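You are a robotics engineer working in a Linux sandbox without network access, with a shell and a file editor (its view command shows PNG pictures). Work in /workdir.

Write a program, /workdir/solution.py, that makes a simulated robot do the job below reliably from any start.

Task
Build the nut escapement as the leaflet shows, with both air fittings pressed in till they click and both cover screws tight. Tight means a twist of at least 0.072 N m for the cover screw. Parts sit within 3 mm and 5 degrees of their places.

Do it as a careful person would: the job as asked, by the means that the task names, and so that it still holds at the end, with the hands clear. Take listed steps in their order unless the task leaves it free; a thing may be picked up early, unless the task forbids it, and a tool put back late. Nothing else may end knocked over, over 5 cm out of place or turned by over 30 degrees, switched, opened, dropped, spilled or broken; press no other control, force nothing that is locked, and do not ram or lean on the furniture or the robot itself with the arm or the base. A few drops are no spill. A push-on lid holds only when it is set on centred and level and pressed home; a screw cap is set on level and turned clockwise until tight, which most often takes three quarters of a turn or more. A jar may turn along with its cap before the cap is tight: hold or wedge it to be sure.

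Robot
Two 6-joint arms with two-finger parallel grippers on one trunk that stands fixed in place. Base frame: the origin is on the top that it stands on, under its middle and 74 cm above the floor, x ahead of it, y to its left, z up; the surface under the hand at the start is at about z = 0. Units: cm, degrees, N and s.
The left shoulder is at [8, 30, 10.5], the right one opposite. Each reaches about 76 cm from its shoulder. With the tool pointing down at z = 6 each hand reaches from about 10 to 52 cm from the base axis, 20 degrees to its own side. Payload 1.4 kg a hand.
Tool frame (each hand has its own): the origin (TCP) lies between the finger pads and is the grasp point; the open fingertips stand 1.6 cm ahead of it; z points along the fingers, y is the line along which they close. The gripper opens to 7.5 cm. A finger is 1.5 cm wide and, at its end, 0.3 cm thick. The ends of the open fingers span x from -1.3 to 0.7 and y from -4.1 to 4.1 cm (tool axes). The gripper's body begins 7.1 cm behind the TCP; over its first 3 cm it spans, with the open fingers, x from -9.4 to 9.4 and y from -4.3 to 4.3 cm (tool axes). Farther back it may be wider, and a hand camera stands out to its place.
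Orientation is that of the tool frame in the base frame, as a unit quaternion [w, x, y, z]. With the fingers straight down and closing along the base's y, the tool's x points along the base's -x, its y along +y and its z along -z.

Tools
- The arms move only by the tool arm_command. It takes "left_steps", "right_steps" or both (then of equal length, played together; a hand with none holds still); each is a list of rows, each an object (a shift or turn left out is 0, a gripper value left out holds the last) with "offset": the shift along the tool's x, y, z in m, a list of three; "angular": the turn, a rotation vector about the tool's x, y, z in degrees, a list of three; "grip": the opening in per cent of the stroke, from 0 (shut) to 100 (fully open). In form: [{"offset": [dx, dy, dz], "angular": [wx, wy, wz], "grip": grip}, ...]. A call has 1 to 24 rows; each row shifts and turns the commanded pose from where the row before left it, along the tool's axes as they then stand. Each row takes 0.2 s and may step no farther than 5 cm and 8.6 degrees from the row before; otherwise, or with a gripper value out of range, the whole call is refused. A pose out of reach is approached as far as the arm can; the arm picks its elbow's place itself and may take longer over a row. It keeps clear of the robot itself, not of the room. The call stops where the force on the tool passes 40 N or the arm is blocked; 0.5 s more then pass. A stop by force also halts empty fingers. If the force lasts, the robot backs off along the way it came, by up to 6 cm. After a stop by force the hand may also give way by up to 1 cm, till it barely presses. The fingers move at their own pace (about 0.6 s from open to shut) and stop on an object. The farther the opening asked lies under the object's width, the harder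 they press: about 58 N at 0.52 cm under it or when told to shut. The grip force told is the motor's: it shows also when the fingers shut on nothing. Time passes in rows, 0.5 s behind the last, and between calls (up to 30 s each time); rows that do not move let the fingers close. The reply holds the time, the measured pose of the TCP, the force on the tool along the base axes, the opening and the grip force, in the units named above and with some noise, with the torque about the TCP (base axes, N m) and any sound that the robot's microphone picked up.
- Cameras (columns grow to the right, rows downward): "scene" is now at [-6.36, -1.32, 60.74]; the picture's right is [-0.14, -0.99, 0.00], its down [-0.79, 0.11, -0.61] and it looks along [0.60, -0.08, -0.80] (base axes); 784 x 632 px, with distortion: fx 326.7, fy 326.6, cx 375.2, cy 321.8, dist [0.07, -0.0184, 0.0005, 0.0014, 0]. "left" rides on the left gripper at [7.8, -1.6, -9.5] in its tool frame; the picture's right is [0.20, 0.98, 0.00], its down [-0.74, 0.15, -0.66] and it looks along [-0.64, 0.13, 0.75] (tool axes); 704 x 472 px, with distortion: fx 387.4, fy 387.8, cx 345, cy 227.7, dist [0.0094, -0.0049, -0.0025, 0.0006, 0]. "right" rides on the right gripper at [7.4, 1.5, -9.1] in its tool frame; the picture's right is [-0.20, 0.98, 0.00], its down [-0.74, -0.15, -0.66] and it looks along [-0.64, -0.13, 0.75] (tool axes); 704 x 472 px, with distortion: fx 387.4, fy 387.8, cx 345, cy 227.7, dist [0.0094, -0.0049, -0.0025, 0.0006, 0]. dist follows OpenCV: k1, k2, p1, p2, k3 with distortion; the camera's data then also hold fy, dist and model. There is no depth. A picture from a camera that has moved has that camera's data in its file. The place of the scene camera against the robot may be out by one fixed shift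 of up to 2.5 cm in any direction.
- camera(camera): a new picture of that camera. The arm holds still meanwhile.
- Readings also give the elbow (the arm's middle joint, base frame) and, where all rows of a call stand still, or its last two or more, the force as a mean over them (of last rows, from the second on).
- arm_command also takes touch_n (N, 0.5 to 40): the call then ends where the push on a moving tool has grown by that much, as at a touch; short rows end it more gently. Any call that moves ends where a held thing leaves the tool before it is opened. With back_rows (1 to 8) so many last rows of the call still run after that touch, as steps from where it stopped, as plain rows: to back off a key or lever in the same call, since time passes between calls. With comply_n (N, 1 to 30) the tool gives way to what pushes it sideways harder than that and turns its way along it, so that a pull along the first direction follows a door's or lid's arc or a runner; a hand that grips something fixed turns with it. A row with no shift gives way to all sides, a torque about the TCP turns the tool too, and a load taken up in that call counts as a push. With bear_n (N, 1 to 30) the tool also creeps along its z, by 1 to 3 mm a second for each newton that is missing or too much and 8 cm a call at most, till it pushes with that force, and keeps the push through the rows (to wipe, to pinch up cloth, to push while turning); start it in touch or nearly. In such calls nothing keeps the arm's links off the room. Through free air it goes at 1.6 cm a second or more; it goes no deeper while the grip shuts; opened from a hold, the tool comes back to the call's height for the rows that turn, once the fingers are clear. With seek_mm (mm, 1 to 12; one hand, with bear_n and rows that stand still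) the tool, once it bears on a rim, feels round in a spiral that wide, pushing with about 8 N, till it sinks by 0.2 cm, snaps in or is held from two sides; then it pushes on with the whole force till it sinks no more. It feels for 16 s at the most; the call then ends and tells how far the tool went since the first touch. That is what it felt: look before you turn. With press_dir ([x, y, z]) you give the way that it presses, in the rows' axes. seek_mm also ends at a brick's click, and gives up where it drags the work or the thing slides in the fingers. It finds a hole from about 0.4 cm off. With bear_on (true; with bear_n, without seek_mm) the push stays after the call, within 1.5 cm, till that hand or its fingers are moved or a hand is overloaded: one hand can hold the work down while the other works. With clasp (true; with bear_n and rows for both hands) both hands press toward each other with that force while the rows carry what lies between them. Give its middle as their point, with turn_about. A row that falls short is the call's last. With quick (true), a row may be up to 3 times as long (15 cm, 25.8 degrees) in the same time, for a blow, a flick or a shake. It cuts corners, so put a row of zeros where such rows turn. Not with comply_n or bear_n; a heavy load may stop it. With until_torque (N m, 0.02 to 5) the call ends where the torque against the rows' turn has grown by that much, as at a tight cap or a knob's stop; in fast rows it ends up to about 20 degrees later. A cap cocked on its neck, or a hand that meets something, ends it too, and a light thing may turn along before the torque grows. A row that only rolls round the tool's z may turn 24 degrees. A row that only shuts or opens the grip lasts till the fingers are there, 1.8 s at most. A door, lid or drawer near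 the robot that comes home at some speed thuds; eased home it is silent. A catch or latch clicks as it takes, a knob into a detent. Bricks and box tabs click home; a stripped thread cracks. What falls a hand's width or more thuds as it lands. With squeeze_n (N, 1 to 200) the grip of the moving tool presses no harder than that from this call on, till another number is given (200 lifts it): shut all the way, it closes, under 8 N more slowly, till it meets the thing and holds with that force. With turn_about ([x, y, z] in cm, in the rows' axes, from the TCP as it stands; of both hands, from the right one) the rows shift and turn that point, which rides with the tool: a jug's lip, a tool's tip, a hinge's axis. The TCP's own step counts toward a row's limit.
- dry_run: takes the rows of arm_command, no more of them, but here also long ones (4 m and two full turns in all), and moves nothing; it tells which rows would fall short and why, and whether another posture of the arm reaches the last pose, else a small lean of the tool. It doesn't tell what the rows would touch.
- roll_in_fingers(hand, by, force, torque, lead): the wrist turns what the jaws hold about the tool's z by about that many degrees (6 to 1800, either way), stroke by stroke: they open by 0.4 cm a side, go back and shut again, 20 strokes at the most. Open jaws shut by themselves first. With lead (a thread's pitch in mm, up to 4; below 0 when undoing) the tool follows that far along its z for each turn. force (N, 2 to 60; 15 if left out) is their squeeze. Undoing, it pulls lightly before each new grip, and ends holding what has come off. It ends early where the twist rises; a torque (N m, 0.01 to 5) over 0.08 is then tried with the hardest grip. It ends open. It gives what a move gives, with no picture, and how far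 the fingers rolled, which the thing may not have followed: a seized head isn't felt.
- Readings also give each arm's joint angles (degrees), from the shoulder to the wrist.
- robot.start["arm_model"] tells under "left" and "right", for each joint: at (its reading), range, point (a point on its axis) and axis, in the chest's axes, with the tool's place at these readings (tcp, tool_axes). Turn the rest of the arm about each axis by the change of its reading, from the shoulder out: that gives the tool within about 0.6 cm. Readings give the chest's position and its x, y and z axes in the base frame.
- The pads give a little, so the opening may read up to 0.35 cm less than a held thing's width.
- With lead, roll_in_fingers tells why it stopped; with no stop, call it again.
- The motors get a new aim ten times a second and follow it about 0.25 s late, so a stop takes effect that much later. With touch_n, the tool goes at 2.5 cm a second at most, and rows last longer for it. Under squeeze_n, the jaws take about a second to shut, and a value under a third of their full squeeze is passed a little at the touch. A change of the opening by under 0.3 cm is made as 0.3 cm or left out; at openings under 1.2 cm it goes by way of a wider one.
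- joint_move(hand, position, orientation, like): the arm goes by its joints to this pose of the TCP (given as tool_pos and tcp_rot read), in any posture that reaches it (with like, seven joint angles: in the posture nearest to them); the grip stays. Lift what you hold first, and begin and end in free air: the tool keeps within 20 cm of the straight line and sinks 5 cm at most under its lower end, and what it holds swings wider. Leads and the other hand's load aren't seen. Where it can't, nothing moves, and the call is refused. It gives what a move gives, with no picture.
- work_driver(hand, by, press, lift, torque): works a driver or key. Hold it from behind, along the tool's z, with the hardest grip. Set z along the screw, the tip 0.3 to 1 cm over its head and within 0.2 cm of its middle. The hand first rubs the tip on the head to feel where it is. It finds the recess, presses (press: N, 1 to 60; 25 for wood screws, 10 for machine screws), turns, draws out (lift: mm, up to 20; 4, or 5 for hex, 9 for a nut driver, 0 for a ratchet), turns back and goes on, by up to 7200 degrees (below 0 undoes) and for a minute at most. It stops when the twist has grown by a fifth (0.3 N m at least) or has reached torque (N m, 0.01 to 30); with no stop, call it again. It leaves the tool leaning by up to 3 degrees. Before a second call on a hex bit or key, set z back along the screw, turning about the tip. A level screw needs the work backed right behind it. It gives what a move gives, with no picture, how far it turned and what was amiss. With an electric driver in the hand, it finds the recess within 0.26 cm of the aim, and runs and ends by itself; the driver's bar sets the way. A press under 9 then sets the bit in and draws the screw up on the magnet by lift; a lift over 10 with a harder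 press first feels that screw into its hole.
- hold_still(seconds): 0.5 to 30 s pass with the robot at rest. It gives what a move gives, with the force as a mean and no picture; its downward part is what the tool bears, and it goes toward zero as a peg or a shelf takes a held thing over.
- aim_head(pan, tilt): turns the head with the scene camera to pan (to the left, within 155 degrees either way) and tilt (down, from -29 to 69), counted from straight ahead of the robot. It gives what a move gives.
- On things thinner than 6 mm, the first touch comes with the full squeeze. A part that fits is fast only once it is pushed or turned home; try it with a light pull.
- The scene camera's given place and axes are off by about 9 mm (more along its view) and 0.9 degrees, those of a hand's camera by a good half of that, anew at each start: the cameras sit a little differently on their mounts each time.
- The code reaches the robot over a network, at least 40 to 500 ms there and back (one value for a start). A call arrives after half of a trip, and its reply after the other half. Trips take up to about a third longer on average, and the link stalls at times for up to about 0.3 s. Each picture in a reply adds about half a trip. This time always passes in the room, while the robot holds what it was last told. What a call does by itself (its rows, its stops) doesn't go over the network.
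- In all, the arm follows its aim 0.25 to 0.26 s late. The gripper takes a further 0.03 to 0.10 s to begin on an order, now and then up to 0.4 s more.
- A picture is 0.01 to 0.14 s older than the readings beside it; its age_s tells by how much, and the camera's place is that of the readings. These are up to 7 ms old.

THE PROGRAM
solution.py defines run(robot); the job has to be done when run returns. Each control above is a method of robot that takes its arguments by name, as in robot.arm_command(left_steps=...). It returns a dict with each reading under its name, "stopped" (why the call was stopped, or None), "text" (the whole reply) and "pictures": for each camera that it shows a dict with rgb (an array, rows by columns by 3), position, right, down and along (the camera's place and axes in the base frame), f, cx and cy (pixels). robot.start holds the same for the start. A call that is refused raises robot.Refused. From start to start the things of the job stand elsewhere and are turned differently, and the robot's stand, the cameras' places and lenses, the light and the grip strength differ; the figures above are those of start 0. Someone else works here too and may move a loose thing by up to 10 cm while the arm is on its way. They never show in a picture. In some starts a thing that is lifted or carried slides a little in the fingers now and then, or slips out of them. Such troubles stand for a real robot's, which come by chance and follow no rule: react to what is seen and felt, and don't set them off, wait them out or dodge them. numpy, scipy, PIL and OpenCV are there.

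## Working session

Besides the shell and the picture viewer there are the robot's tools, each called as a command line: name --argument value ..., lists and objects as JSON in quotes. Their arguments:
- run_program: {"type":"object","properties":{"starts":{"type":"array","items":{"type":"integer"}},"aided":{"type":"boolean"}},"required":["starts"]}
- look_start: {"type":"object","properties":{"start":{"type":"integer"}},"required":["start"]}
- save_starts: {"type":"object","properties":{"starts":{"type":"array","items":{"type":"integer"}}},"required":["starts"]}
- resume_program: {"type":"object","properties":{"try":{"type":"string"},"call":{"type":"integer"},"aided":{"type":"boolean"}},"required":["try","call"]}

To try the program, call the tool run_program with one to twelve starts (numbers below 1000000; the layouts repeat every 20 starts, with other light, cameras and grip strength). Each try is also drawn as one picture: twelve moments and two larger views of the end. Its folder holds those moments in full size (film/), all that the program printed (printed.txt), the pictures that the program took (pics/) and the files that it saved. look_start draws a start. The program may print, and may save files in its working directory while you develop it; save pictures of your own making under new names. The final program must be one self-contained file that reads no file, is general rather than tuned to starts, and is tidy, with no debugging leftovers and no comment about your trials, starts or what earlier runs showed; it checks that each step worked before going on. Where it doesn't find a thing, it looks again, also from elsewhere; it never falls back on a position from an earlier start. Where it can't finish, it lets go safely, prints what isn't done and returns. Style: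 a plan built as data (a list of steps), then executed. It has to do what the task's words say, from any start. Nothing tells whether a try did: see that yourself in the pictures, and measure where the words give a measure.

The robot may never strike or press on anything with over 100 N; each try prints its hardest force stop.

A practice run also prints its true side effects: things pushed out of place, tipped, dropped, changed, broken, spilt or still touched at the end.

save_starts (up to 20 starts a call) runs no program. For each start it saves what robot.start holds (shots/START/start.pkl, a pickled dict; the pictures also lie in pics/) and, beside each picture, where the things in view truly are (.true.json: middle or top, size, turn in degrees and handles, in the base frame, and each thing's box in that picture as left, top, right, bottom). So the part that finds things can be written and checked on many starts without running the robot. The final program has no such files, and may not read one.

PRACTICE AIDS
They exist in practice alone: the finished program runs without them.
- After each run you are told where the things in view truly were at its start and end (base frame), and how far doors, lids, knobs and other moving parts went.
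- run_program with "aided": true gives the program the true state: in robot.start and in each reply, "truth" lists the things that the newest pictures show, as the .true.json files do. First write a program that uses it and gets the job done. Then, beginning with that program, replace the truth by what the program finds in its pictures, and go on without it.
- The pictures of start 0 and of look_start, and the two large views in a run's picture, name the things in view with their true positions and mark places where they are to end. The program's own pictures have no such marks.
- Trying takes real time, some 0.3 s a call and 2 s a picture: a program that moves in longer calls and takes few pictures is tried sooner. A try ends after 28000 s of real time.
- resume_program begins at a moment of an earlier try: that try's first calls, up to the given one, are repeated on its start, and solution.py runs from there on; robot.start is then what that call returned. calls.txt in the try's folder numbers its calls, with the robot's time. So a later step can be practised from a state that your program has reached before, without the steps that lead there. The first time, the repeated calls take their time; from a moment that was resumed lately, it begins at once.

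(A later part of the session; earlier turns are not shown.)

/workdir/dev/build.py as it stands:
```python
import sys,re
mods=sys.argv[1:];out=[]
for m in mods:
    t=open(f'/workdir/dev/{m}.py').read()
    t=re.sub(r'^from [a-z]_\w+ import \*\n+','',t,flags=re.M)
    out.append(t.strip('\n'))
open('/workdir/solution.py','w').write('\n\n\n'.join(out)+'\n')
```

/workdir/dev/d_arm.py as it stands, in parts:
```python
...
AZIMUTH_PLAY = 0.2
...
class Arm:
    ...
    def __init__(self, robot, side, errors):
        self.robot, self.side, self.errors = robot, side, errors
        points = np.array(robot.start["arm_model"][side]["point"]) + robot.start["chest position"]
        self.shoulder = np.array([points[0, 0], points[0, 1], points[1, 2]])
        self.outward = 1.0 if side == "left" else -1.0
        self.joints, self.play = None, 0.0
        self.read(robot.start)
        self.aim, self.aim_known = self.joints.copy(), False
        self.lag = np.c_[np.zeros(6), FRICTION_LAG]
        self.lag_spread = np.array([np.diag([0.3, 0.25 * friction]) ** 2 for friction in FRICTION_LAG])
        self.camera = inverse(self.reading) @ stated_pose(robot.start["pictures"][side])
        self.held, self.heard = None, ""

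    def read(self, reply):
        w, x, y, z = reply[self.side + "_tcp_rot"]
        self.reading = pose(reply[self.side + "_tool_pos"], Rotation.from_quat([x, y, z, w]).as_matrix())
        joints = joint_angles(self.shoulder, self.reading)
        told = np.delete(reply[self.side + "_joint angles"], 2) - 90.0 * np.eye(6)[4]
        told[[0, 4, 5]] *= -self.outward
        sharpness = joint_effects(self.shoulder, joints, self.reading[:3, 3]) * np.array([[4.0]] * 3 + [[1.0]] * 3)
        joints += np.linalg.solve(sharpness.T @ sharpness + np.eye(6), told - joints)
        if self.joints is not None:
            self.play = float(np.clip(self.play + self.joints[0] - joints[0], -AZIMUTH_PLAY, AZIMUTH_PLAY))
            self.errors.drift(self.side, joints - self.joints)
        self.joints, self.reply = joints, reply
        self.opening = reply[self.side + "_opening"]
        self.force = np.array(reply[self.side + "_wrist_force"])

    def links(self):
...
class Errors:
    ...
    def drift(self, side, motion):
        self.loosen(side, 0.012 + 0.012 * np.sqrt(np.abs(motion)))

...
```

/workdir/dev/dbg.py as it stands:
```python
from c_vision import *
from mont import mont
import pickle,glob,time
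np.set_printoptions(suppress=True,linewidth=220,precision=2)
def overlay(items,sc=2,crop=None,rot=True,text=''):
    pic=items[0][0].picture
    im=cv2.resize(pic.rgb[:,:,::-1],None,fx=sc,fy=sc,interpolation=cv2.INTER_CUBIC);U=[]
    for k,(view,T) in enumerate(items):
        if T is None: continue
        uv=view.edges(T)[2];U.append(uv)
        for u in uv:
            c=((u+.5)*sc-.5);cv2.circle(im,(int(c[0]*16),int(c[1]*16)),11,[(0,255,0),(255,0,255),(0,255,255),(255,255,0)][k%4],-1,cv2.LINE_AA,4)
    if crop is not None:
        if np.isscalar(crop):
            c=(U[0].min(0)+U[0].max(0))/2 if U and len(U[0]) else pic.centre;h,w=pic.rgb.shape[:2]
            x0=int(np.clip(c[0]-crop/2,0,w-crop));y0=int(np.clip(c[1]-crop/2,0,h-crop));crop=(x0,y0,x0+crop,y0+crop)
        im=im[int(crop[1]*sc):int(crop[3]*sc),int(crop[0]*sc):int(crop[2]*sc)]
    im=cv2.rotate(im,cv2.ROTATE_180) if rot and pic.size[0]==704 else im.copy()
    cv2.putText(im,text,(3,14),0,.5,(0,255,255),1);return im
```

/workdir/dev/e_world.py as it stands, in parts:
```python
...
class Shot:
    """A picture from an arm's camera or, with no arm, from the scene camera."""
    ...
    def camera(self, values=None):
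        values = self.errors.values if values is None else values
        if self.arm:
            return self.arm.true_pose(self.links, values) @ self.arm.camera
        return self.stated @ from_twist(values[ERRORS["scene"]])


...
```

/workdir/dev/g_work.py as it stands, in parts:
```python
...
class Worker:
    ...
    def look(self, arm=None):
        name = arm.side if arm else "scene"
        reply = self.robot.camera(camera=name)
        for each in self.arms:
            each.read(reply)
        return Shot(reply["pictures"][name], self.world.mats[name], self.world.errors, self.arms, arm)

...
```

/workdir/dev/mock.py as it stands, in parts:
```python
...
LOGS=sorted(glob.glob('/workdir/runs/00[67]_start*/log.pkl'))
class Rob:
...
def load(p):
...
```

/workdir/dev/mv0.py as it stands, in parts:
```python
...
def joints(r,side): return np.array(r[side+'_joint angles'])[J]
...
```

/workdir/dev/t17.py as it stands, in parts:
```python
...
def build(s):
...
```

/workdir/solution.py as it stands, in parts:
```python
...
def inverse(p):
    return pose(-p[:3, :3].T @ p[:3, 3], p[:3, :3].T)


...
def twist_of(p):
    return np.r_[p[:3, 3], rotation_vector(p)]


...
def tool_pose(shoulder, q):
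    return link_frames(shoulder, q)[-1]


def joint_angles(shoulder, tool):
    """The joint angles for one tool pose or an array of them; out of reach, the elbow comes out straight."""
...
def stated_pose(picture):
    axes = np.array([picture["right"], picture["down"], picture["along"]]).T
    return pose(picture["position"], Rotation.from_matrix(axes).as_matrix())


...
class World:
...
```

run_program --starts '[21]' --aided true

```text
start 21: the program ran to its end; ended at 3 s after 3 calls; force stops 0; side effects: none; picture: runs/009_start21/film.png
truly, at the start (base frame, cm): brass wear plate middle [22.8, 14.8, 1.6], turned -117.0 degrees; track rail middle [28.6, 11.8, 1.7], turned -117.0 degrees; track rail middle [32.7, 9.7, 1.7], turned -117.0 degrees; amber cover middle [47.7, 25.3, 0.9], turned -147.0 degrees; white shuttle middle [46.3, -18.5, 1.4], turned 123.0 degrees; red guide middle [28.8, -27.6, 0.9], turned 108.0 degrees; air cylinder middle [28.5, -35.4, 1.4], turned -27.0 degrees; orange sensor middle [22.3, -25.5, 2.6], turned -42.0 degrees; air fitting middle [21.0, -39.0, 0.6], turned -126.0 degrees; air fitting middle [23.2, -34.6, 0.6], turned 87.0 degrees; cover screw middle [45.2, -32.3, 2.4], turned -94.0 degrees; cover screw middle [44.9, -36.6, 2.4], turned -94.0 degrees; fitting stand middle [38.0, -31.5, 1.2], turned -90.0 degrees; screw holder middle [45.0, -34.5, 1.3], turned -94.0 degrees; cover rest middle [46.5, 15.5, 0.6], turned -90.0 degrees; plate rest middle [26.8, 12.7, 0.6], turned -117.0 degrees
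truly, at the end (base frame, cm): brass wear plate middle [22.8, 14.8, 1.6], turned -117.0 degrees; track rail middle [28.6, 11.8, 1.7], turned -117.0 degrees; track rail middle [32.7, 9.7, 1.7], turned -117.0 degrees; amber cover middle [47.7, 25.3, 0.9], turned -147.0 degrees; white shuttle middle [46.3, -18.5, 1.4], turned 123.0 degrees; red guide middle [28.8, -27.6, 0.9], turned 108.0 degrees; air cylinder middle [28.5, -35.4, 1.4], turned -27.0 degrees; orange sensor middle [22.3, -25.5, 2.6], turned -42.0 degrees; air fitting middle [21.0, -39.0, 0.6], turned -126.0 degrees; air fitting middle [23.2, -34.6, 0.6], turned 87.0 degrees; cover screw middle [45.2, -32.3, 2.4], turned -94.0 degrees; cover screw middle [44.9, -36.6, 2.4], turned -94.0 degrees; fitting stand middle [38.0, -31.5, 1.2], turned -90.0 degrees; screw holder middle [45.0, -34.5, 1.3], turned -94.0 degrees; cover rest middle [46.5, 15.5, 0.6], turned -90.0 degrees; escapement base middle [32.8, -7.8, 2.2], turned -90.0 degrees
   ~~~~~~~~~~~~~^^
  File "solution.py", line 1647, in survey
    self.calibrate_camera(arm)
    ~~~~~~~~~~~~~~~~~~~~~^^^^^
  File "solution.py", line 1609, in calibrate_camera
    views.append(View(self.look(arm).picture, fingers_shape(round(arm.opening, 2))))
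                      ~~~~~~~~~^^^^^
  File "solution.py", line 1947, in g
    r=f(self,*a,**k)
  File "solution.py", line 1560, in look
    each.read(reply)
    ~~~~~~~~~^^^^^^^
  File "solution.py", line 778, in read
    w, x, y, z = reply[self.side + "_tcp_rot"]
                 ~~~~~^^^^^^^^^^^^^^^^^^^^^^^^
KeyError: 'left_tcp_rot'

fitted 0 pics 0 cpu 0
```

```bash
cd /workdir/dev; wc -l ../solution.py *_*.py | tail -30 | grep -v m_; cat > t18.py <<'E'
from mock import *
np.set_printoptions(precision=3)
d,w=load(LOGS[2]);print({k:v for k,v in d['log'][9]['pic'].items() if k!='rgb'})
w0=World(Rob(d['start']))
for e in d['log']:
    if e['cam']=='scene': continue
    a=w0.arms[e['cam']=='right'];T=stated_pose(e['pic'])@inverse(a.camera)
    print(twist_of(inverse(tool_pose(a.shoulder,e['joints'][a.side][0]))@T),joint_angles(a.shoulder,T)-e['joints'][a.side][0])
E
python3 t18.py
```

```text
  1999 ../solution.py
    96 a_geom.py
   295 b_shape.py
   308 c_vision.py
   284 d_arm.py
   324 e_world.py
   218 f_plan.py
   363 g_work.py
    46 h_run.py
    72 x_debug.py
  4211 total
{'position': array([21.82,  3.07, 18.26]), 'right': array([ 0.679,  0.733, -0.037]), 'down': array([ 0.478, -0.403,  0.78 ]), 'along': array([ 0.558, -0.547, -0.624]), 'f': 387.4, 'cx': 345.0, 'cy': 227.7, 'fy': 387.8, 'dist': array([ 0.009, -0.005, -0.003,  0.001,  0.   ]), 'model': 'radial', 'age_s': 0.028}
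[-0.156  0.057  0.033 -0.031 -0.257 -0.004] [ 0.086  0.111 -0.128 -0.24  -0.002  0.076]
[-0.024  0.006  0.026 -0.02   0.096  0.022] [-0.001  0.154 -0.133  0.074 -0.019  0.02 ]
[ 0.008 -0.025  0.044  0.061  0.131  0.047] [-0.03   0.135 -0.012  0.007  0.05   0.019]
[-0.187 -0.029  0.051  0.184 -0.421 -0.154] [ 0.065  0.034 -0.003 -0.452  0.205 -0.093]
[-0.002 -0.056 -0.014  0.075 -0.007 -0.051] [-0.057 -0.01  -0.022  0.025  0.056 -0.105]
[ 0.039 -0.008 -0.036 -0.053 -0.124 -0.031] [-0.06  -0.222  0.123 -0.024 -0.076 -0.086]
[-0.002 -0.008  0.021  0.006  0.01  -0.004] [ 0.005  0.024  0.008 -0.036  0.012  0.001]
[ 0.097  0.055 -0.004 -0.165  0.18   0.139] [ 0.061 -0.067  0.135 -0.198 -0.196  0.199]
[ 0.047  0.023  0.001 -0.149  0.066 -0.189] [-0.009 -0.045  0.09   0.025 -0.149 -0.198]
[ 0.036  0.021 -0.001 -0.122  0.073  0.069] [ 0.016 -0.077  0.073 -0.078 -0.116  0.085]
[ 0.02   0.014  0.002 -0.057  0.006 -0.045] [-0.012 -0.034  0.064  0.006 -0.045 -0.057]
[ 0.002 -0.073  0.015  0.092  0.033 -0.081] [ 0.001  0.067 -0.045 -0.107  0.048 -0.08 ]
[ 0.033 -0.012  0.014 -0.066  0.019 -0.167] [ 0.038 -0.07   0.129 -0.121 -0.03  -0.129]
[-0.015 -0.043  0.013  0.032 -0.034 -0.147] [-0.038  0.001  0.024 -0.057  0.033 -0.184]
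[ 0.037 -0.012 -0.026  0.066 -0.073 -0.14 ] [ 0.068 -0.09   0.074  0.004  0.098 -0.072]
[ 0.079  0.005 -0.004 -0.108 -0.016 -0.05 ] [ 0.194 -0.1    0.074 -0.083  0.004  0.144]
[ 0.063 -0.049 -0.013 -0.002  0.02  -0.145] [ 0.054 -0.147  0.104  0.053 -0.018 -0.091]
[-0.017 -0.043  0.036 -0.013  0.103 -0.16 ] [ 0.092  0.139  0.021 -0.103  0.086 -0.068]
[ 0.049 -0.007 -0.046  0.047 -0.052  0.03 ] [ 0.036 -0.181  0.012  0.123  0.053  0.066]
[ 0.066 -0.035  0.003 -0.067 -0.03   0.004] [ 0.069 -0.233  0.165 -0.003 -0.019  0.073]
[ 0.037 -0.042 -0.023 -0.04   0.007 -0.019] [ 0.034 -0.161  0.193 -0.07  -0.014  0.015]
```

```bash
cd /workdir/dev; python3 - <<'E'
t=open('d_arm.py').read()
t=t.replace('''        self.camera = inverse(self.reading) @ stated_pose(robot.start["pictures"][side])
''','''        self.camera = self.stated_camera = inverse(self.reading) @ stated_pose(robot.start["pictures"][side])
''')
t=t.replace('''        if self.joints is not None:
            self.play = float(np.clip(self.play + self.joints[0] - joints[0], -AZIMUTH_PLAY, AZIMUTH_PLAY))
            self.errors.drift(self.side, joints - self.joints)
        self.joints, self.reply = joints, reply
        self.opening = reply[self.side + "_opening"]
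        self.force = np.array(reply[self.side + "_wrist_force"])
''','''        self.note(joints)
        self.reply, self.opening = reply, reply[self.side + "_opening"]
        self.force = np.array(reply[self.side + "_wrist_force"])

    def read_picture(self, picture):
        """The arm may have crept since the last reply, and the camera's data tell where to."""
        self.reading = stated_pose(picture) @ inverse(self.stated_camera)
        self.note(joint_angles(self.shoulder, self.reading))

    def note(self, joints):
        if self.joints is not None:
            self.play = float(np.clip(self.play + self.joints[0] - joints[0], -AZIMUTH_PLAY, AZIMUTH_PLAY))
            self.errors.drift(self.side, joints - self.joints)
        self.joints = joints
''')
open('d_arm.py','w').write(t)
t=open('g_work.py').read()
t=t.replace('''        reply = self.robot.camera(camera=name)
        for each in self.arms:
            each.read(reply)
        return Shot(reply["pictures"][name], self.world''','''        picture = self.robot.camera(camera=name)["pictures"][name]
        if arm:
            arm.read_picture(picture)
        return Shot(picture, self.world''')
open('g_work.py','w').write(t)
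E
cat > b.sh <<'E'
cd /workdir/dev; python3 build.py a_geom b_shape c_vision d_arm e_world f_plan g_work h_run x_debug "$@"; cd /workdir/tmp; python3 -c "
import sys;sys.path.insert(0,'..');import solution"
E
sh b.sh
```

```text
(no output)
```

run_program --starts '[21]' --aided true

```text
start 21: the program ran to its end; ended at 81 s after 26 calls; force stops 0; side effects: none; picture: runs/010_start21/film.png
truly, at the start (base frame, cm): brass wear plate middle [22.8, 14.8, 1.6], turned -117.0 degrees; track rail middle [28.6, 11.8, 1.7], turned -117.0 degrees; track rail middle [32.7, 9.7, 1.7], turned -117.0 degrees; amber cover middle [47.7, 25.3, 0.9], turned -147.0 degrees; white shuttle middle [46.3, -18.5, 1.4], turned 123.0 degrees; red guide middle [28.8, -27.6, 0.9], turned 108.0 degrees; air cylinder middle [28.5, -35.4, 1.4], turned -27.0 degrees; orange sensor middle [22.3, -25.5, 2.6], turned -42.0 degrees; air fitting middle [21.0, -39.0, 0.6], turned -126.0 degrees; air fitting middle [23.2, -34.6, 0.6], turned 87.0 degrees; cover screw middle [45.2, -32.3, 2.4], turned -94.0 degrees; cover screw middle [44.9, -36.6, 2.4], turned -94.0 degrees; fitting stand middle [38.0, -31.5, 1.2], turned -90.0 degrees; screw holder middle [45.0, -34.5, 1.3], turned -94.0 degrees; cover rest middle [46.5, 15.5, 0.6], turned -90.0 degrees; plate rest middle [26.8, 12.7, 0.6], turned -117.0 degrees
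truly, at the end (base frame, cm): brass wear plate middle [22.8, 14.8, 1.6], turned -117.0 degrees; track rail middle [28.6, 11.8, 1.7], turned -117.0 degrees; track rail middle [32.7, 9.7, 1.7], turned -117.0 degrees; amber cover middle [47.7, 25.3, 0.9], turned -147.0 degrees; white shuttle middle [46.3, -18.5, 1.4], turned 123.0 degrees; red guide middle [28.8, -27.6, 0.9], turned 108.0 degrees; air cylinder middle [28.5, -35.4, 1.4], turned -27.0 degrees; orange sensor middle [22.3, -25.5, 2.6], turned -42.0 degrees; air fitting middle [21.0, -39.0, 0.6], turned -126.0 degrees; air fitting middle [23.2, -34.6, 0.6], turned 87.0 degrees; cover screw middle [45.2, -32.3, 2.4], turned -94.0 degrees; cover screw middle [44.9, -36.6, 2.4], turned -94.0 degrees; plate rest middle [26.8, 12.7, 0.6], turned -117.0 degrees; fitting stand middle [38.0, -31.5, 1.2], turned -90.0 degrees; screw holder middle [45.0, -34.5, 1.3], turned -94.0 degrees; cover rest middle [46.5, 15.5, 0.6], turned -90.0 degrees
ine 907, in travel
    self.jump(last)
    ~~~~~~~~~^^^^^^
  File "solution.py", line 837, in jump
    reply = self.call("joint_move", hand=self.side, position=goal[:3, 3].tolist(), orientation=[w, x, y, z])
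  File "solution.py", line 1955, in g
    r=f(self,*a,**k)
  File "solution.py", line 825, in call
    reply = getattr(self.robot, control)(**arguments)
           ~~~~~~~~~~~~^^
Refused: it found no way there; nothing moved

fitted 0 pics 10 cpu 32
```

```bash
cd /workdir/runs/010_start21; ls . *; cat log.txt | cut -c1-220; tail -4 calls.txt | cut -c1-400
```

```text
calls.txt
film.png
log.txt
o001.jpg
o002.jpg
o003.jpg
o004.jpg
o005.jpg
o006.jpg
o007.jpg
o008.jpg
o009.jpg
o010.jpg
printed.txt
s001.pkl
s002.pkl
s003.pkl
s004.pkl
s005.pkl
s006.pkl
s007.pkl
s008.pkl
s009.pkl
s010.pkl
solution.py

.:
calls.txt
film
film.png
log.txt
o001.jpg
o002.jpg
o003.jpg
o004.jpg
o005.jpg
o006.jpg
o007.jpg
o008.jpg
o009.jpg
o010.jpg
pics
printed.txt
s001.pkl
s002.pkl
s003.pkl
s004.pkl
s005.pkl
s006.pkl
s007.pkl
s008.pkl
s009.pkl
s010.pkl
solution.py

film:
00_0s.png
01_5s.png
02_11s.png
03_12s.png
04_22s.png
05_28s.png
06_34s.png
07_40s.png
08_48s.png
09_74s.png
10_81s.png
11_81s.png

pics:
000_left.json
000_left.png
000_right.json
000_right.png
000_scene.json
000_scene.png
003_left.json
003_left.png
006_left.json
006_left.png
009_right.json
009_right.png
012_right.json
012_right.png
013_scene.json
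013_scene.png
016_left.json
016_left.png
019_left.json
019_left.png
025_right.json
025_right.png
028_right.json
028_right.png
031_right.json
031_right.png
   1.0 #0   CALL joint_move None | []
   6.7 #2   CALL joint_move None | []
  10.8 #5   base [-0.    0.    1.61  0.74  0.16  0.  ] sup 0.91 in 0.96 out 0.98 vis 1.00 n 644 sd [0.034, 0.091, 0.132]
  10.8 #5   seen leaflet [61.07 -8.02 13.43] yaw -87 tilt 0 sup 0.95 in 0.94 out 0.63 vis 1.00 
  22.2 #6   base [-2.77  1.97  0.09 -1.56  1.3  -0.16] sup 0.87 in 0.92 out 0.96 vis 0.86 n 552 sd [0.009, 0.014, 0.017]
  28.4 #7   base [-0.24 -0.05 -0.04 -0.32  0.98 -0.29] sup 0.92 in 0.74 out 0.97 vis 0.86 n 543 sd [0.011, 0.007, 0.015]
  41.9 #8   base [-0.94 -0.77  0.26  0.6   1.42 -0.93] sup 0.85 in 0.99 out 0.97 vis 0.84 n 528 sd [0.012, 0.009, 0.018]
  48.2 #9   base [-0.43 -0.09 -0.    0.31  1.12 -0.09] sup 0.91 in 0.93 out 0.97 vis 0.82 n 527 sd [0.009, 0.009, 0.016]
  48.2 #9   seen leaflet [62.71 -7.08 13.45] yaw -88 tilt 0 sup 0.95 in 0.94 out 0.63 vis 1.00 
  48.2 #9   seen guide [ 29.15 -28.26   0.89] yaw 108 tilt 0 sup 0.94 in 0.85 out 0.99 vis 1.00 
  48.2 #9   seen driver [47.15 -3.79  1.54] yaw -93 tilt 0 sup 0.85 in 0.81 out 0.97 vis 0.96 
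  48.2 #9   seen plate [22.89 14.12  1.48] yaw 63 tilt 0 sup 0.94 in 0.89 out 0.99 vis 1.00 
  48.2 #9   seen stand [ 38.4  -32.06   1.22] yaw -90 tilt 0 sup 0.94 in 0.89 out 0.97 vis 1.00 
  48.2 #9   seen first rail [28.69 11.19  1.61] yaw 63 tilt 0 sup 0.88 in 0.90 out 0.91 vis 1.00 
  48.2 #9   seen second rail [32.79  9.12  1.61] yaw 63 tilt 0 sup 0.85 in 0.88 out 0.96 vis 1.00 
  48.2 #9   seen cover [47.66 24.78  0.83] yaw -147 tilt 0 sup 0.73 in 0.69 out 0.99 vis 1.00 
  48.2 #9   seen plate rest [26.89 12.12  0.39] yaw 64 tilt 0 sup 0.90 in 0.80 out 0.96 vis 0.48 
  48.2 #9   seen cover rest [46.53 14.96  0.46] yaw 91 tilt 0 sup 0.90 in 0.78 out 0.98 vis 1.00 
  48.2 #9   seen holder [ 45.46 -34.95   1.31] yaw 86 tilt 0 sup 0.92 in 0.87 out 0.91 vis 1.00 
  48.2 #9   seen shuttle [ 46.7  -18.96   1.38] yaw 122 tilt 0 sup 0.91 in 0.83 out 0.97 vis 1.00 
  48.2 #9   seen cylinder [ 28.98 -36.09   1.31] yaw -26 tilt 0 sup 0.91 in 0.82 out 0.98 vis 1.00 
  48.2 #9   seen sensor [ 22.71 -26.19   2.52] yaw 37 tilt 0 sup 0.92 in 0.54 out 0.99 vis 1.00 
  48.2 #9   seen first fitting [ 21.62 -39.68   0.55] yaw 151 tilt 88 sup 0.86 in 0.79 out 0.99 vis 1.00 
  48.2 #9   seen second fitting [ 23.69 -35.22   0.55] yaw -3 tilt 88 sup 0.86 in 0.75 out 0.99 vis 1.00 
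  48.2 #9 SWEEP
  74.0 #10   seen cylinder [ 27.53 -35.78   1.39] yaw -26 tilt 0 sup 0.92 in 0.82 out 0.98 vis 0.79 
  74.0 #10   seen first fitting [ 20.07 -39.47   0.57] yaw 145 tilt 88 sup 0.86 in 0.92 out 1.00 vis 0.98 
  74.0 #10   seen second fitting [ 22.27 -35.06   0.54] yaw -3 tilt 88 sup 0.78 in 0.93 out 1.00 vis 1.00 
  81.2 #10 Traceback (most recent call last):
  File "solution.py", line 2005, in run
    try: _run(robot)
         ~~~~^^^^^^^
  File "solution.py", line 1928, in run
    worker.survey()
    ~~~~~~~~~~~~~^^
  File "solution.py", line 1657, in survey
    self.sweep(self.world.missing(), 4)
    ~~~~~~~~~~^^^^^^^^^^^^^^^^^^^^^^^^^
  File "solution.py", line 1955, in g
    r=f(self,*a,**k)
  File "solution.py", line 1664, in sweep
    shot = self.look_at(point, 28.0)
  File "solution.py", line 1604, in look_at
    self.go(arm, links, STROKE)
    ~~~~~~~^^^^^^^^^^^^^^^^^^^^
  File "solution.py", line 1593, in go
    self.insist(each, each.travel(way, opening if each is arm else None))
                      ~~~~~~~~~~~^^^^^^^^^^^^^^^^^^^^^^^^^^^^^^^^^^^^^^^
  File "solution.py", line 907, in travel
    self.jump(last)
    ~~~~~~~~~^^^^^^
  File "solution.py", line 837, in jump
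    reply = self.call("joint_move", hand=self.side, position=goal[:3, 3].tolist(), orientation=[w, x, y, z])
  File "solution.py", line 1955, in g
    r=f(self,*a,**k)
  File "solution.py", line 825, in call
    reply = getattr(self.robot, control)(**arguments)
           ~~~~~~~~~~~~^^
Refused: it found no way there; nothing moved

22 74.0 s arm_command
23 74.2 s camera
24 78.1 s arm_command
25 81.2 s arm_command
```

```bash
cd /workdir/dev && wc -l *.py && cat a_geom.py b_shape.py
```

```text
    96 a_geom.py
   295 b_shape.py
    35 ba.py
     7 build.py
   308 c_vision.py
   292 d_arm.py
    19 dbg.py
   324 e_world.py
   218 f_plan.py
   363 g_work.py
    46 h_run.py
    42 kin0.py
    18 m_base.py
    55 m_fing.py
    38 m_fing2.py
    21 m_p2.py
    74 m_parts.py
    55 mock.py
    18 mont.py
    58 mv0.py
    15 p1.py
    28 p2.py
    39 p3.py
    47 p4.py
    19 p5.py
     8 parse4.py
    13 reach.py
    13 rect.py
    11 t1.py
    24 t10.py
    11 t11.py
    16 t12.py
    26 t13.py
     6 t14.py
    18 t15.py
    22 t16.py
    46 t17.py
     8 t18.py
    10 t2.py
    31 t3.py
    17 t4.py
    28 t5.py
    13 t6.py
    30 t7.py
    18 t8.py
    27 t9.py
     6 truth.py
   141 vis0.py
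    72 x_debug.py
  3145 total
import functools
import itertools
import math

import cv2
import numpy as np
from scipy.ndimage import maximum_filter
from scipy.spatial import ConvexHull
from scipy.spatial.transform import Rotation


# ---------------------------------------------------------------------------
# Poses: 4 x 4 matrices, lengths in cm, angles in degrees
# ---------------------------------------------------------------------------

X, Y, Z = np.eye(3)


def unit(v):
    v = np.asarray(v, float)
    return v / np.maximum(np.linalg.norm(v, axis=-1, keepdims=True), 1e-12)


def norm(v):
    return float(np.linalg.norm(v))


def wrap(angle):
    return (angle + 180.0) % 360.0 - 180.0


def rotation(vector):
    return cv2.Rodrigues(np.radians(np.asarray(vector, float)))[0]


def rotation_vector(matrix):
    return Rotation.from_matrix(matrix[:3, :3]).as_rotvec(degrees=True)


def pose(position=(0, 0, 0), matrix=None):
    result = np.eye(4)
    result[:3, 3] = position
    if matrix is not None:
        result[:3, :3] = matrix
    return result


def shift(x=0.0, y=0.0, z=0.0):
    return pose((x, y, z))


def turn(axis, angle):
    return pose(matrix=rotation(np.asarray(axis, float) * angle))


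def flat(x, y, z=0.0, yaw=0.0):
    return shift(x, y, z) @ turn(Z, yaw)


def inverse(p):
    return pose(-p[:3, :3].T @ p[:3, 3], p[:3, :3].T)


def apply(p, points):
    return np.asarray(points, float) @ p[:3, :3].T + p[:3, 3]


def twist_of(p):
    return np.r_[p[:3, 3], rotation_vector(p)]


def from_twist(twist):
    return pose(twist[:3], rotation(twist[3:]))


def yaw_of(p):
    return math.degrees(math.atan2(p[1, 0] - p[0, 1], p[0, 0] + p[1, 1]))


def angle_between(a, b):
    return math.degrees(math.acos(np.clip(unit(a) @ unit(b), -1.0, 1.0)))


def tilt_of(p):
    return angle_between(p[:3, 2], Z)


def swing(a, b):
    """The smallest rotation that takes direction a to direction b."""
    return rotation(unit(np.cross(a, b) + 1e-12) * angle_between(a, b))


def between(a, b, share):
    step = rotation_vector(a[:3, :3].T @ b[:3, :3])
    return pose(a[:3, 3] + share * (b[:3, 3] - a[:3, 3]), a[:3, :3] @ rotation(share * step))

from a_geom import *


# ---------------------------------------------------------------------------
# Shapes: the edges that a camera sees, and convex blocks that hide and collide
# ---------------------------------------------------------------------------

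class Block:
    def __init__(self, corners, colour):
        self.corners, self.colour = np.array(corners, float), colour
        self.hull = ConvexHull(self.corners)
        self.planes = np.unique(self.hull.equations.round(5), axis=0)

    def skin(self, spacing):
        """Evenly scattered points of the surface and their normals."""
        a, b, c = self.corners[self.hull.simplices].transpose(1, 0, 2)
        area = np.cumsum(np.linalg.norm(np.cross(b - a, c - a), axis=1) / 2)
        index = np.arange(max(6, int(area[-1] / spacing ** 2))) + 0.5
        face = np.searchsorted(area, index / len(index) * area[-1])
        root, share = np.sqrt(index * 0.7548777 % 1)[:, None], (index * 0.5698403 % 1)[:, None]
        return a[face] + root * (b[face] - a[face] + share * (c[face] - b[face])), self.hull.equations[face, :3]


def ring(centre, radius, axis=Z, count=16):
    """Points of a circle and its tangents there."""
    angles = np.arange(count)[:, None] * 2 * np.pi / count
    u, v = swing(Z, axis)[:, :2].T
    return centre + radius * (np.cos(angles) * u + np.sin(angles) * v), np.cos(angles) * v - np.sin(angles) * u


class Shape:
    def __init__(self, spacing=0.25):
        self.spacing = spacing
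        self.marks = np.zeros((0, 7))
        self.rods, self.blocks, self.outlines = [], [], {}

    def mark(self, points, tangents, weight):
        if weight:
            rows = np.c_[points, np.broadcast_to(tangents, points.shape), np.full(len(points), weight)]
            self.marks = np.vstack([self.marks, rows])
        return self

    def line(self, a, b, weight=1.0):
        a, b = np.array(a, float), np.array(b, float)
        count = max(2, round(norm(b - a) / self.spacing))
        return self.mark(a + (b - a) * (np.arange(count)[:, None] + 0.5) / count, unit(b - a), weight)

    def loop(self, corners, weight=1.0):
        for a, b in zip(corners, corners[1:] + corners[:1]):
            self.line(a, b, weight)
        return self

    def circle(self, centre, radius, axis=Z, weight=1.0):
        return self.mark(*ring(np.array(centre, float), radius, axis), weight)

    def block(self, corners, colour):
        self.blocks.append(Block(corners, colour))
        return self

    def prism(self, outline, low, high, colour, weight=1.0, foot=0.5):
        top, bottom = ([(x, y, z) for x, y in outline] for z in (high, low))
        for a, b in zip(top, bottom):
            self.line(a, b, 0.7 * weight)
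        return self.loop(top, weight).loop(bottom, foot * weight).block(top + bottom, colour)

    def box(self, xs, ys, zs, colour, **weights):
        return self.prism([(xs[0], ys[0]), (xs[1], ys[0]), (xs[1], ys[1]), (xs[0], ys[1])], *zs, colour, **weights)

    def hexagon(self, radius, low, high, colour):
        return self.prism(ring(np.zeros(3), radius, count=6)[0][:, :2], low, high, colour, weight=0.7, foot=1.0)

    def rod(self, a, b, radius, colour, ends=(1.0, 1.0)):
        a, b = np.array(a, float), np.array(b, float)
        self.rods.append((a, b, radius, max(2, round(norm(b - a) / min(self.spacing, radius)))))
        self.circle(a, radius, unit(b - a), ends[0]).circle(b, radius, unit(b - a), ends[1])
        return self.block(np.vstack([ring(end, radius, unit(b - a), 10)[0] for end in (a, b)]), colour)

    def holes(self, spots, radius, heights):
        for (x, y), z in itertools.product(spots, heights):
            self.circle((x, y, z), radius)
        return self

    def add(self, other, placed, weight=1.0):
        marks = other.marks
        self.marks = np.vstack([self.marks, np.c_[apply(placed, marks[:, :3]), marks[:, 3:6] @ placed[:3, :3].T,
                                                  marks[:, 6] * weight]])
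        self.rods += [(apply(placed, a), apply(placed, b), radius, count) for a, b, radius, count in other.rods]
        self.blocks += [Block(apply(placed, block.corners), block.colour) for block in other.blocks]
        return self

    def corners(self):
        return np.vstack([block.corners for block in self.blocks])

    def middle(self):
        return (self.corners.min(axis=0) + self.corners.max(axis=0)) / 2

    def radius(self):
        return float(np.linalg.norm(self.corners - self.middle, axis=1).max())

    def skin(self):
        """Points of the surface, their normals and their colours."""
        spacing = math.sqrt(sum(block.hull.area for block in self.blocks) / 300)
        skins = [block.skin(spacing) for block in self.blocks]
        colours = [[block.colour] * len(points) for block, (points, _) in zip(self.blocks, skins)]
        return np.vstack([s[0] for s in skins]), np.vstack([s[1] for s in skins]), np.concatenate(colours)

    def edges(self, eye):
        """Rows of point, tangent and weight for the edges that show from there."""
        rows = [self.marks]
        for a, b, radius, count in self.rods:
            axis = unit(b - a)
            toward = eye - a - axis * ((eye - a) @ axis)
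            near = radius / max(norm(toward), 1.01 * radius)
            along = a + (b - a) * (np.arange(count)[:, None] + 0.5) / count
            for side in (1, -1):
                offset = near * unit(toward) + side * math.sqrt(1 - near ** 2) * np.cross(axis, unit(toward))
                rows.append(np.c_[along + radius * offset, np.tile(axis, (count, 1)), np.ones(count)])
        rows = np.vstack(rows)
        return rows[~self.hides(eye, rows[:, :3])]

    def hides(self, eye, points, grow=-0.015):
        """Which of the points lie behind the shape."""
        hidden = np.zeros(len(points), bool)
        for block in self.blocks:
            start = block.planes[:, :3] @ eye + block.planes[:, 3] - grow
            end = points @ block.planes[:, :3].T + block.planes[:, 3] - grow
            crossing = start / np.where(start == end, 1e-9, start - end)
            enters = np.where((start > 0) & (end < start), crossing, 0.0).max(axis=1, initial=0.0)
            leaves = np.where((start <= 0) & (end > start), crossing, 1.0).min(axis=1, initial=1.0)
            hidden |= (enters < leaves) & ~((start > 0) & (end > 0)).any(axis=1)
        return hidden

    def gap(self, points):
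        """About how far each point is from the shape; below zero inside it."""
        return np.min([(points @ block.planes[:, :3].T + block.planes[:, 3]).max(axis=-1)
                       for block in self.blocks], axis=0)

    def outline(self, eye):
        """Edges, coloured points inside the silhouette and points just outside it, from about that direction."""
        key = tuple(np.round(unit(eye - self.middle) * 7).astype(int))
        if key not in self.outlines:
            eye = self.middle + unit(key) * (25.0 + 2 * self.radius)
            points, normals, colours = self.skin
            front = ~self.hides(eye, points)
            margin = 0.25 + 0.03 * self.radius
            shell = points + 2 * margin * normals
            beside = ~self.hides(eye, eye + 3 * (shell - eye), margin)
            edges = self.edges(eye)
            self.outlines[key] = (edges[::1 + len(edges) // 160], points[front], colours[front],
                                  shell[beside], colours[beside])
        return self.outlines[key]


def span(half):
    return -half, half


def strip_shape(width, height, rows, colour):
    """The plate, a rail or the cover: pin holes at the ends and screw holes in the middle."""
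    shape = Shape(0.3).box(span(5.99), span(width / 2 - 0.007), (0, height), colour)
    shape.holes(itertools.product(span(4.5), rows), 0.35, (0, height))
    return shape.holes(itertools.product([0], rows), 0.29, (0, height))


def cover_shape():
    shape = strip_shape(4.8, 0.77, span(1.65), "amber")
    return shape.rod((2.6, 0, 0.77), (2.6, 0, 1.75), 0.94, "dark").circle((2.6, 0, 1.75), 0.64)


def guide_shape():
    return Shape(0.2).box(span(0.993), span(2.99), (0, 1.78), "red").holes([(0, -2), (0, 2)], 0.35, (0, 1.78))


def shuttle_shape():
    shape, side, high, floor, tail = Shape(0.2), 1.195, 2.78, 0.76, 0.95
    for xs, ys, top in ((span(side), (-3.3, -2.2), high), (span(side), (-0.39, 1.1), high), ((0.7, side), (-3.3, 1.1), high),
                        (span(side), (-3.3, 1.1), floor), (span(side), span(3.3), floor), (span(side), (1.0, 3.3), tail)):
        shape.box(xs, ys, (0, top), "light", weight=0)
    rim = [(-side, -3.3, 0), (side, -3.3, 0), (side, 1.1, tail), (-side, 1.1, tail),
           (-side, -0.39, floor), (0.7, -0.39, floor), (0.7, -2.2, floor), (-side, -2.2, floor)]
    for x, y, z in rim:
        shape.line((x, y, z), (x, y, high), 0.7)
    shape.loop([(x, y, high) for x, y, _ in rim]).loop(rim[4:], 0.5)
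    shape.loop([(-side, 1.1, tail), (side, 1.1, tail), (side, 3.3, tail), (-side, 3.3, tail)])
    shape.loop([(-side, -3.3, 0), (side, -3.3, 0), (side, 3.3, 0), (-side, 3.3, 0)], 0.7)
    for x in span(side):
        shape.line((x, 3.3, 0), (x, 3.3, tail))
    return shape.holes([(0, 2.3)], 0.38, (0, tail))


def cylinder_shape():
    shape = Shape(0.2).box(span(1.49), span(2.195), (0, 2.78), "grey").holes([(0, -1.3), (0, 1.3)], 0.35, (0, 2.78))
    shape.rod((0, -2.2, 1.62), (0, -3.85, 1.62), 0.4, "grey", ends=(0.5, 0))
    shape.rod((0, -4.43, 0.3), (0, -4.43, 1.1), 0.28, "grey", ends=(0, 0))
    return shape.box(span(0.59), (-5.02, -3.85), (1.1, 2.2), "dark", foot=1.0)


def fitting_shape():
    shape = Shape(0.15).rod((0, 0, 0.04), (0, 0, 0.77), 0.29, "chrome", ends=(1, 0)).hexagon(0.63, 0.77, 2.28, "chrome")
    return shape.rod((0, 0, 2.28), (0, 0, 2.68), 0.645, "blue").circle((0, 0, 2.68), 0.29, weight=0.5)


def sensor_shape():
    shape = Shape(0.2).rod((0, 0, 0.1), (0, 0, 3.27), 0.6, "chrome", ends=(1, 0)).hexagon(0.925, 1.69, 2.07, "chrome")
    return shape.rod((0, 0, 3.27), (0, 0, 5.03), 0.68, "orange")


def screw_shape():
    return Shape(0.15).rod((0, 0, 0.05), (0, 0, 3.5), 0.245, "chrome", ends=(0.7, 0)).rod((0, 0, 3.5), (0, 0, 3.8), 0.44, "chrome")


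def base_shape():
    shape = Shape(0.45).box(span(9.73), span(7.745), (0, 1.8), "dark", foot=0.2)
    shape.spacing = 0.2
    shape.box((3.53, 5.47), (-6.29, -5.33), (1.8, 2.58), "grey", foot=0.3)
    pins = [(x, y, 4.18) for x in (-7.25, 1.75) for y in (-4.9, -1.6)]
    for x, y, top in pins + [(6.8, -4.45, 3.05), (6.8, -0.45, 3.05), (4.5, 3.45, 2.87), (4.5, 6.05, 2.87)]:
        shape.rod((x, y, 1.8), (x, y, top), 0.29, "grey", ends=(0.3, 1))
    return shape.holes([(-2.75, -4.9), (-2.75, -1.6)], 0.3, [1.8])


def rest_shape(length):
    shape = Shape(0.4).box(span(3.4), span(length / 2), (0, 0.4), "brown", weight=0.7)
    for xs in ((-3.5, -2.7), (2.7, 3.5)):
        shape.box(xs, span(length / 2), (0.4, 1.2), "brown", foot=0.3)
    return shape


def stand_shape():
    shape = Shape(0.3).box(span(7.0), span(1.99), (0, 2.38), "grey", foot=0.3)
    return shape.holes([(-5, 0), (0, 0)], 0.35, [2.38]).holes([(5, 0)], 0.65, [2.38])


def holder_shape():
    return Shape(0.3).box(span(4.5), span(1.99), (0, 2.58), "grey", foot=0.3)


def driver_shape():
    shape = Shape(0.4).rod((-10.1, 0, 1.55), (-8.9, 0, 1.55), 1.4, "brass", ends=(0.5, 0.5))
    shape.rod((-8.9, 0, 1.55), (-3.3, 0, 1.55), 1.55, "dark", ends=(0, 0))
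    shape.rod((-3.3, 0, 1.55), (-0.2, 0, 1.55), 1.3, "brass", ends=(0.5, 0.3))
    return shape.rod((-0.2, 0, 1.55), (10.0, 0, 1.55), 0.33, "grey", ends=(0, 0))


def leaflet_shape():
    face = [(-21.0, -9.1, 0.1), (21.0, -9.1, 0.1), (21.0, 5.5, 26.4), (-21.0, 5.5, 26.4)]
    return Shape(1.0).loop(face).block(face + [(x, 9.6, 0.1) for x in span(21.0)], "light")


@functools.lru_cache(maxsize=None)
def fingers_shape(opening):
    """Both fingers in the tool frame."""
    shape = Shape(0.25)
    for side in (1, -1):
        def at(x, y, z):
            return np.array([x, side * (opening / 2 + y), z])
        tip, far_tip, outer_tip = at(0.71, -0.03, 1.27), at(-0.45, -0.03, 1.29), at(0.71, 0.24, 1.27)
        root, kink, knee = at(1.05, 0.22, -5.58), at(0.81, 0.66, -1.5), at(0.87, 2.08, -5.08)
        flank, shoulder = at(-2.28, 0.01, -0.78), at(-4.78, 0.19, -3.58)
        shape.line(tip, root, 0.4).line(tip, far_tip, 1.5).line(tip, outer_tip, 2.0).line(far_tip, flank)
        shape.line(flank, shoulder).line(outer_tip, kink).line(kink, knee)
        waist = tip + 0.4 * (root - tip)
        shape.block([tip, far_tip, outer_tip, flank, kink, waist], "dark")
        shape.block([flank, kink, waist, knee, root, shoulder], "dark")
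    return shape


@functools.lru_cache(maxsize=None)
def jaws_shape(opening):
    """The fingers up to the gripper's body, a little on the large side."""
    shape = Shape()
    for side in (1, -1):
        tip = [(0.72, -0.03, 1.3), (-0.46, -0.03, 1.3), (0.72, 0.28, 1.3), (-0.46, 0.28, 1.3)]
        waist = [(0.88, 0.0, -1.5), (0.85, 0.7, -1.5), (-2.95, 0.0, -1.5), (-2.95, 0.7, -1.5)]
        root = [(1.1, 0.1, -6.6), (1.0, 2.15, -5.0), (1.0, 2.15, -6.6), (-6.2, 0.1, -4.9), (-6.0, 1.9, -5.0),
                (-9.4, 0.1, -6.4), (-9.4, 1.5, -6.6)]
        for corners in (tip + waist, waist + root):
            shape.block([(x, side * (opening / 2 + y), z) for x, y, z in corners], "dark")
    return shape


@functools.lru_cache(maxsize=None)
def hand_shape(opening):
    """The whole gripper with its camera."""
    shape = Shape().add(jaws_shape(opening), np.eye(4))
    shape.box((-9.4, 1.0), span(4.6), (-10.0, -6.6), "dark", weight=0)
    shape.box((-8.0, -0.8), span(3.6), (-19.0, -10.0), "dark", weight=0)
    camera = [(9.7, -8.1), (11.3, -9.9), (8.0, -13.5), (5.9, -11.0), (0.0, -14.0), (0.0, -16.0)]
    for corners in (camera[:4], camera[2:]):
        shape.block([(x, y, z) for x, z in corners for y in span(4.0)], "dark")
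    return shape
```

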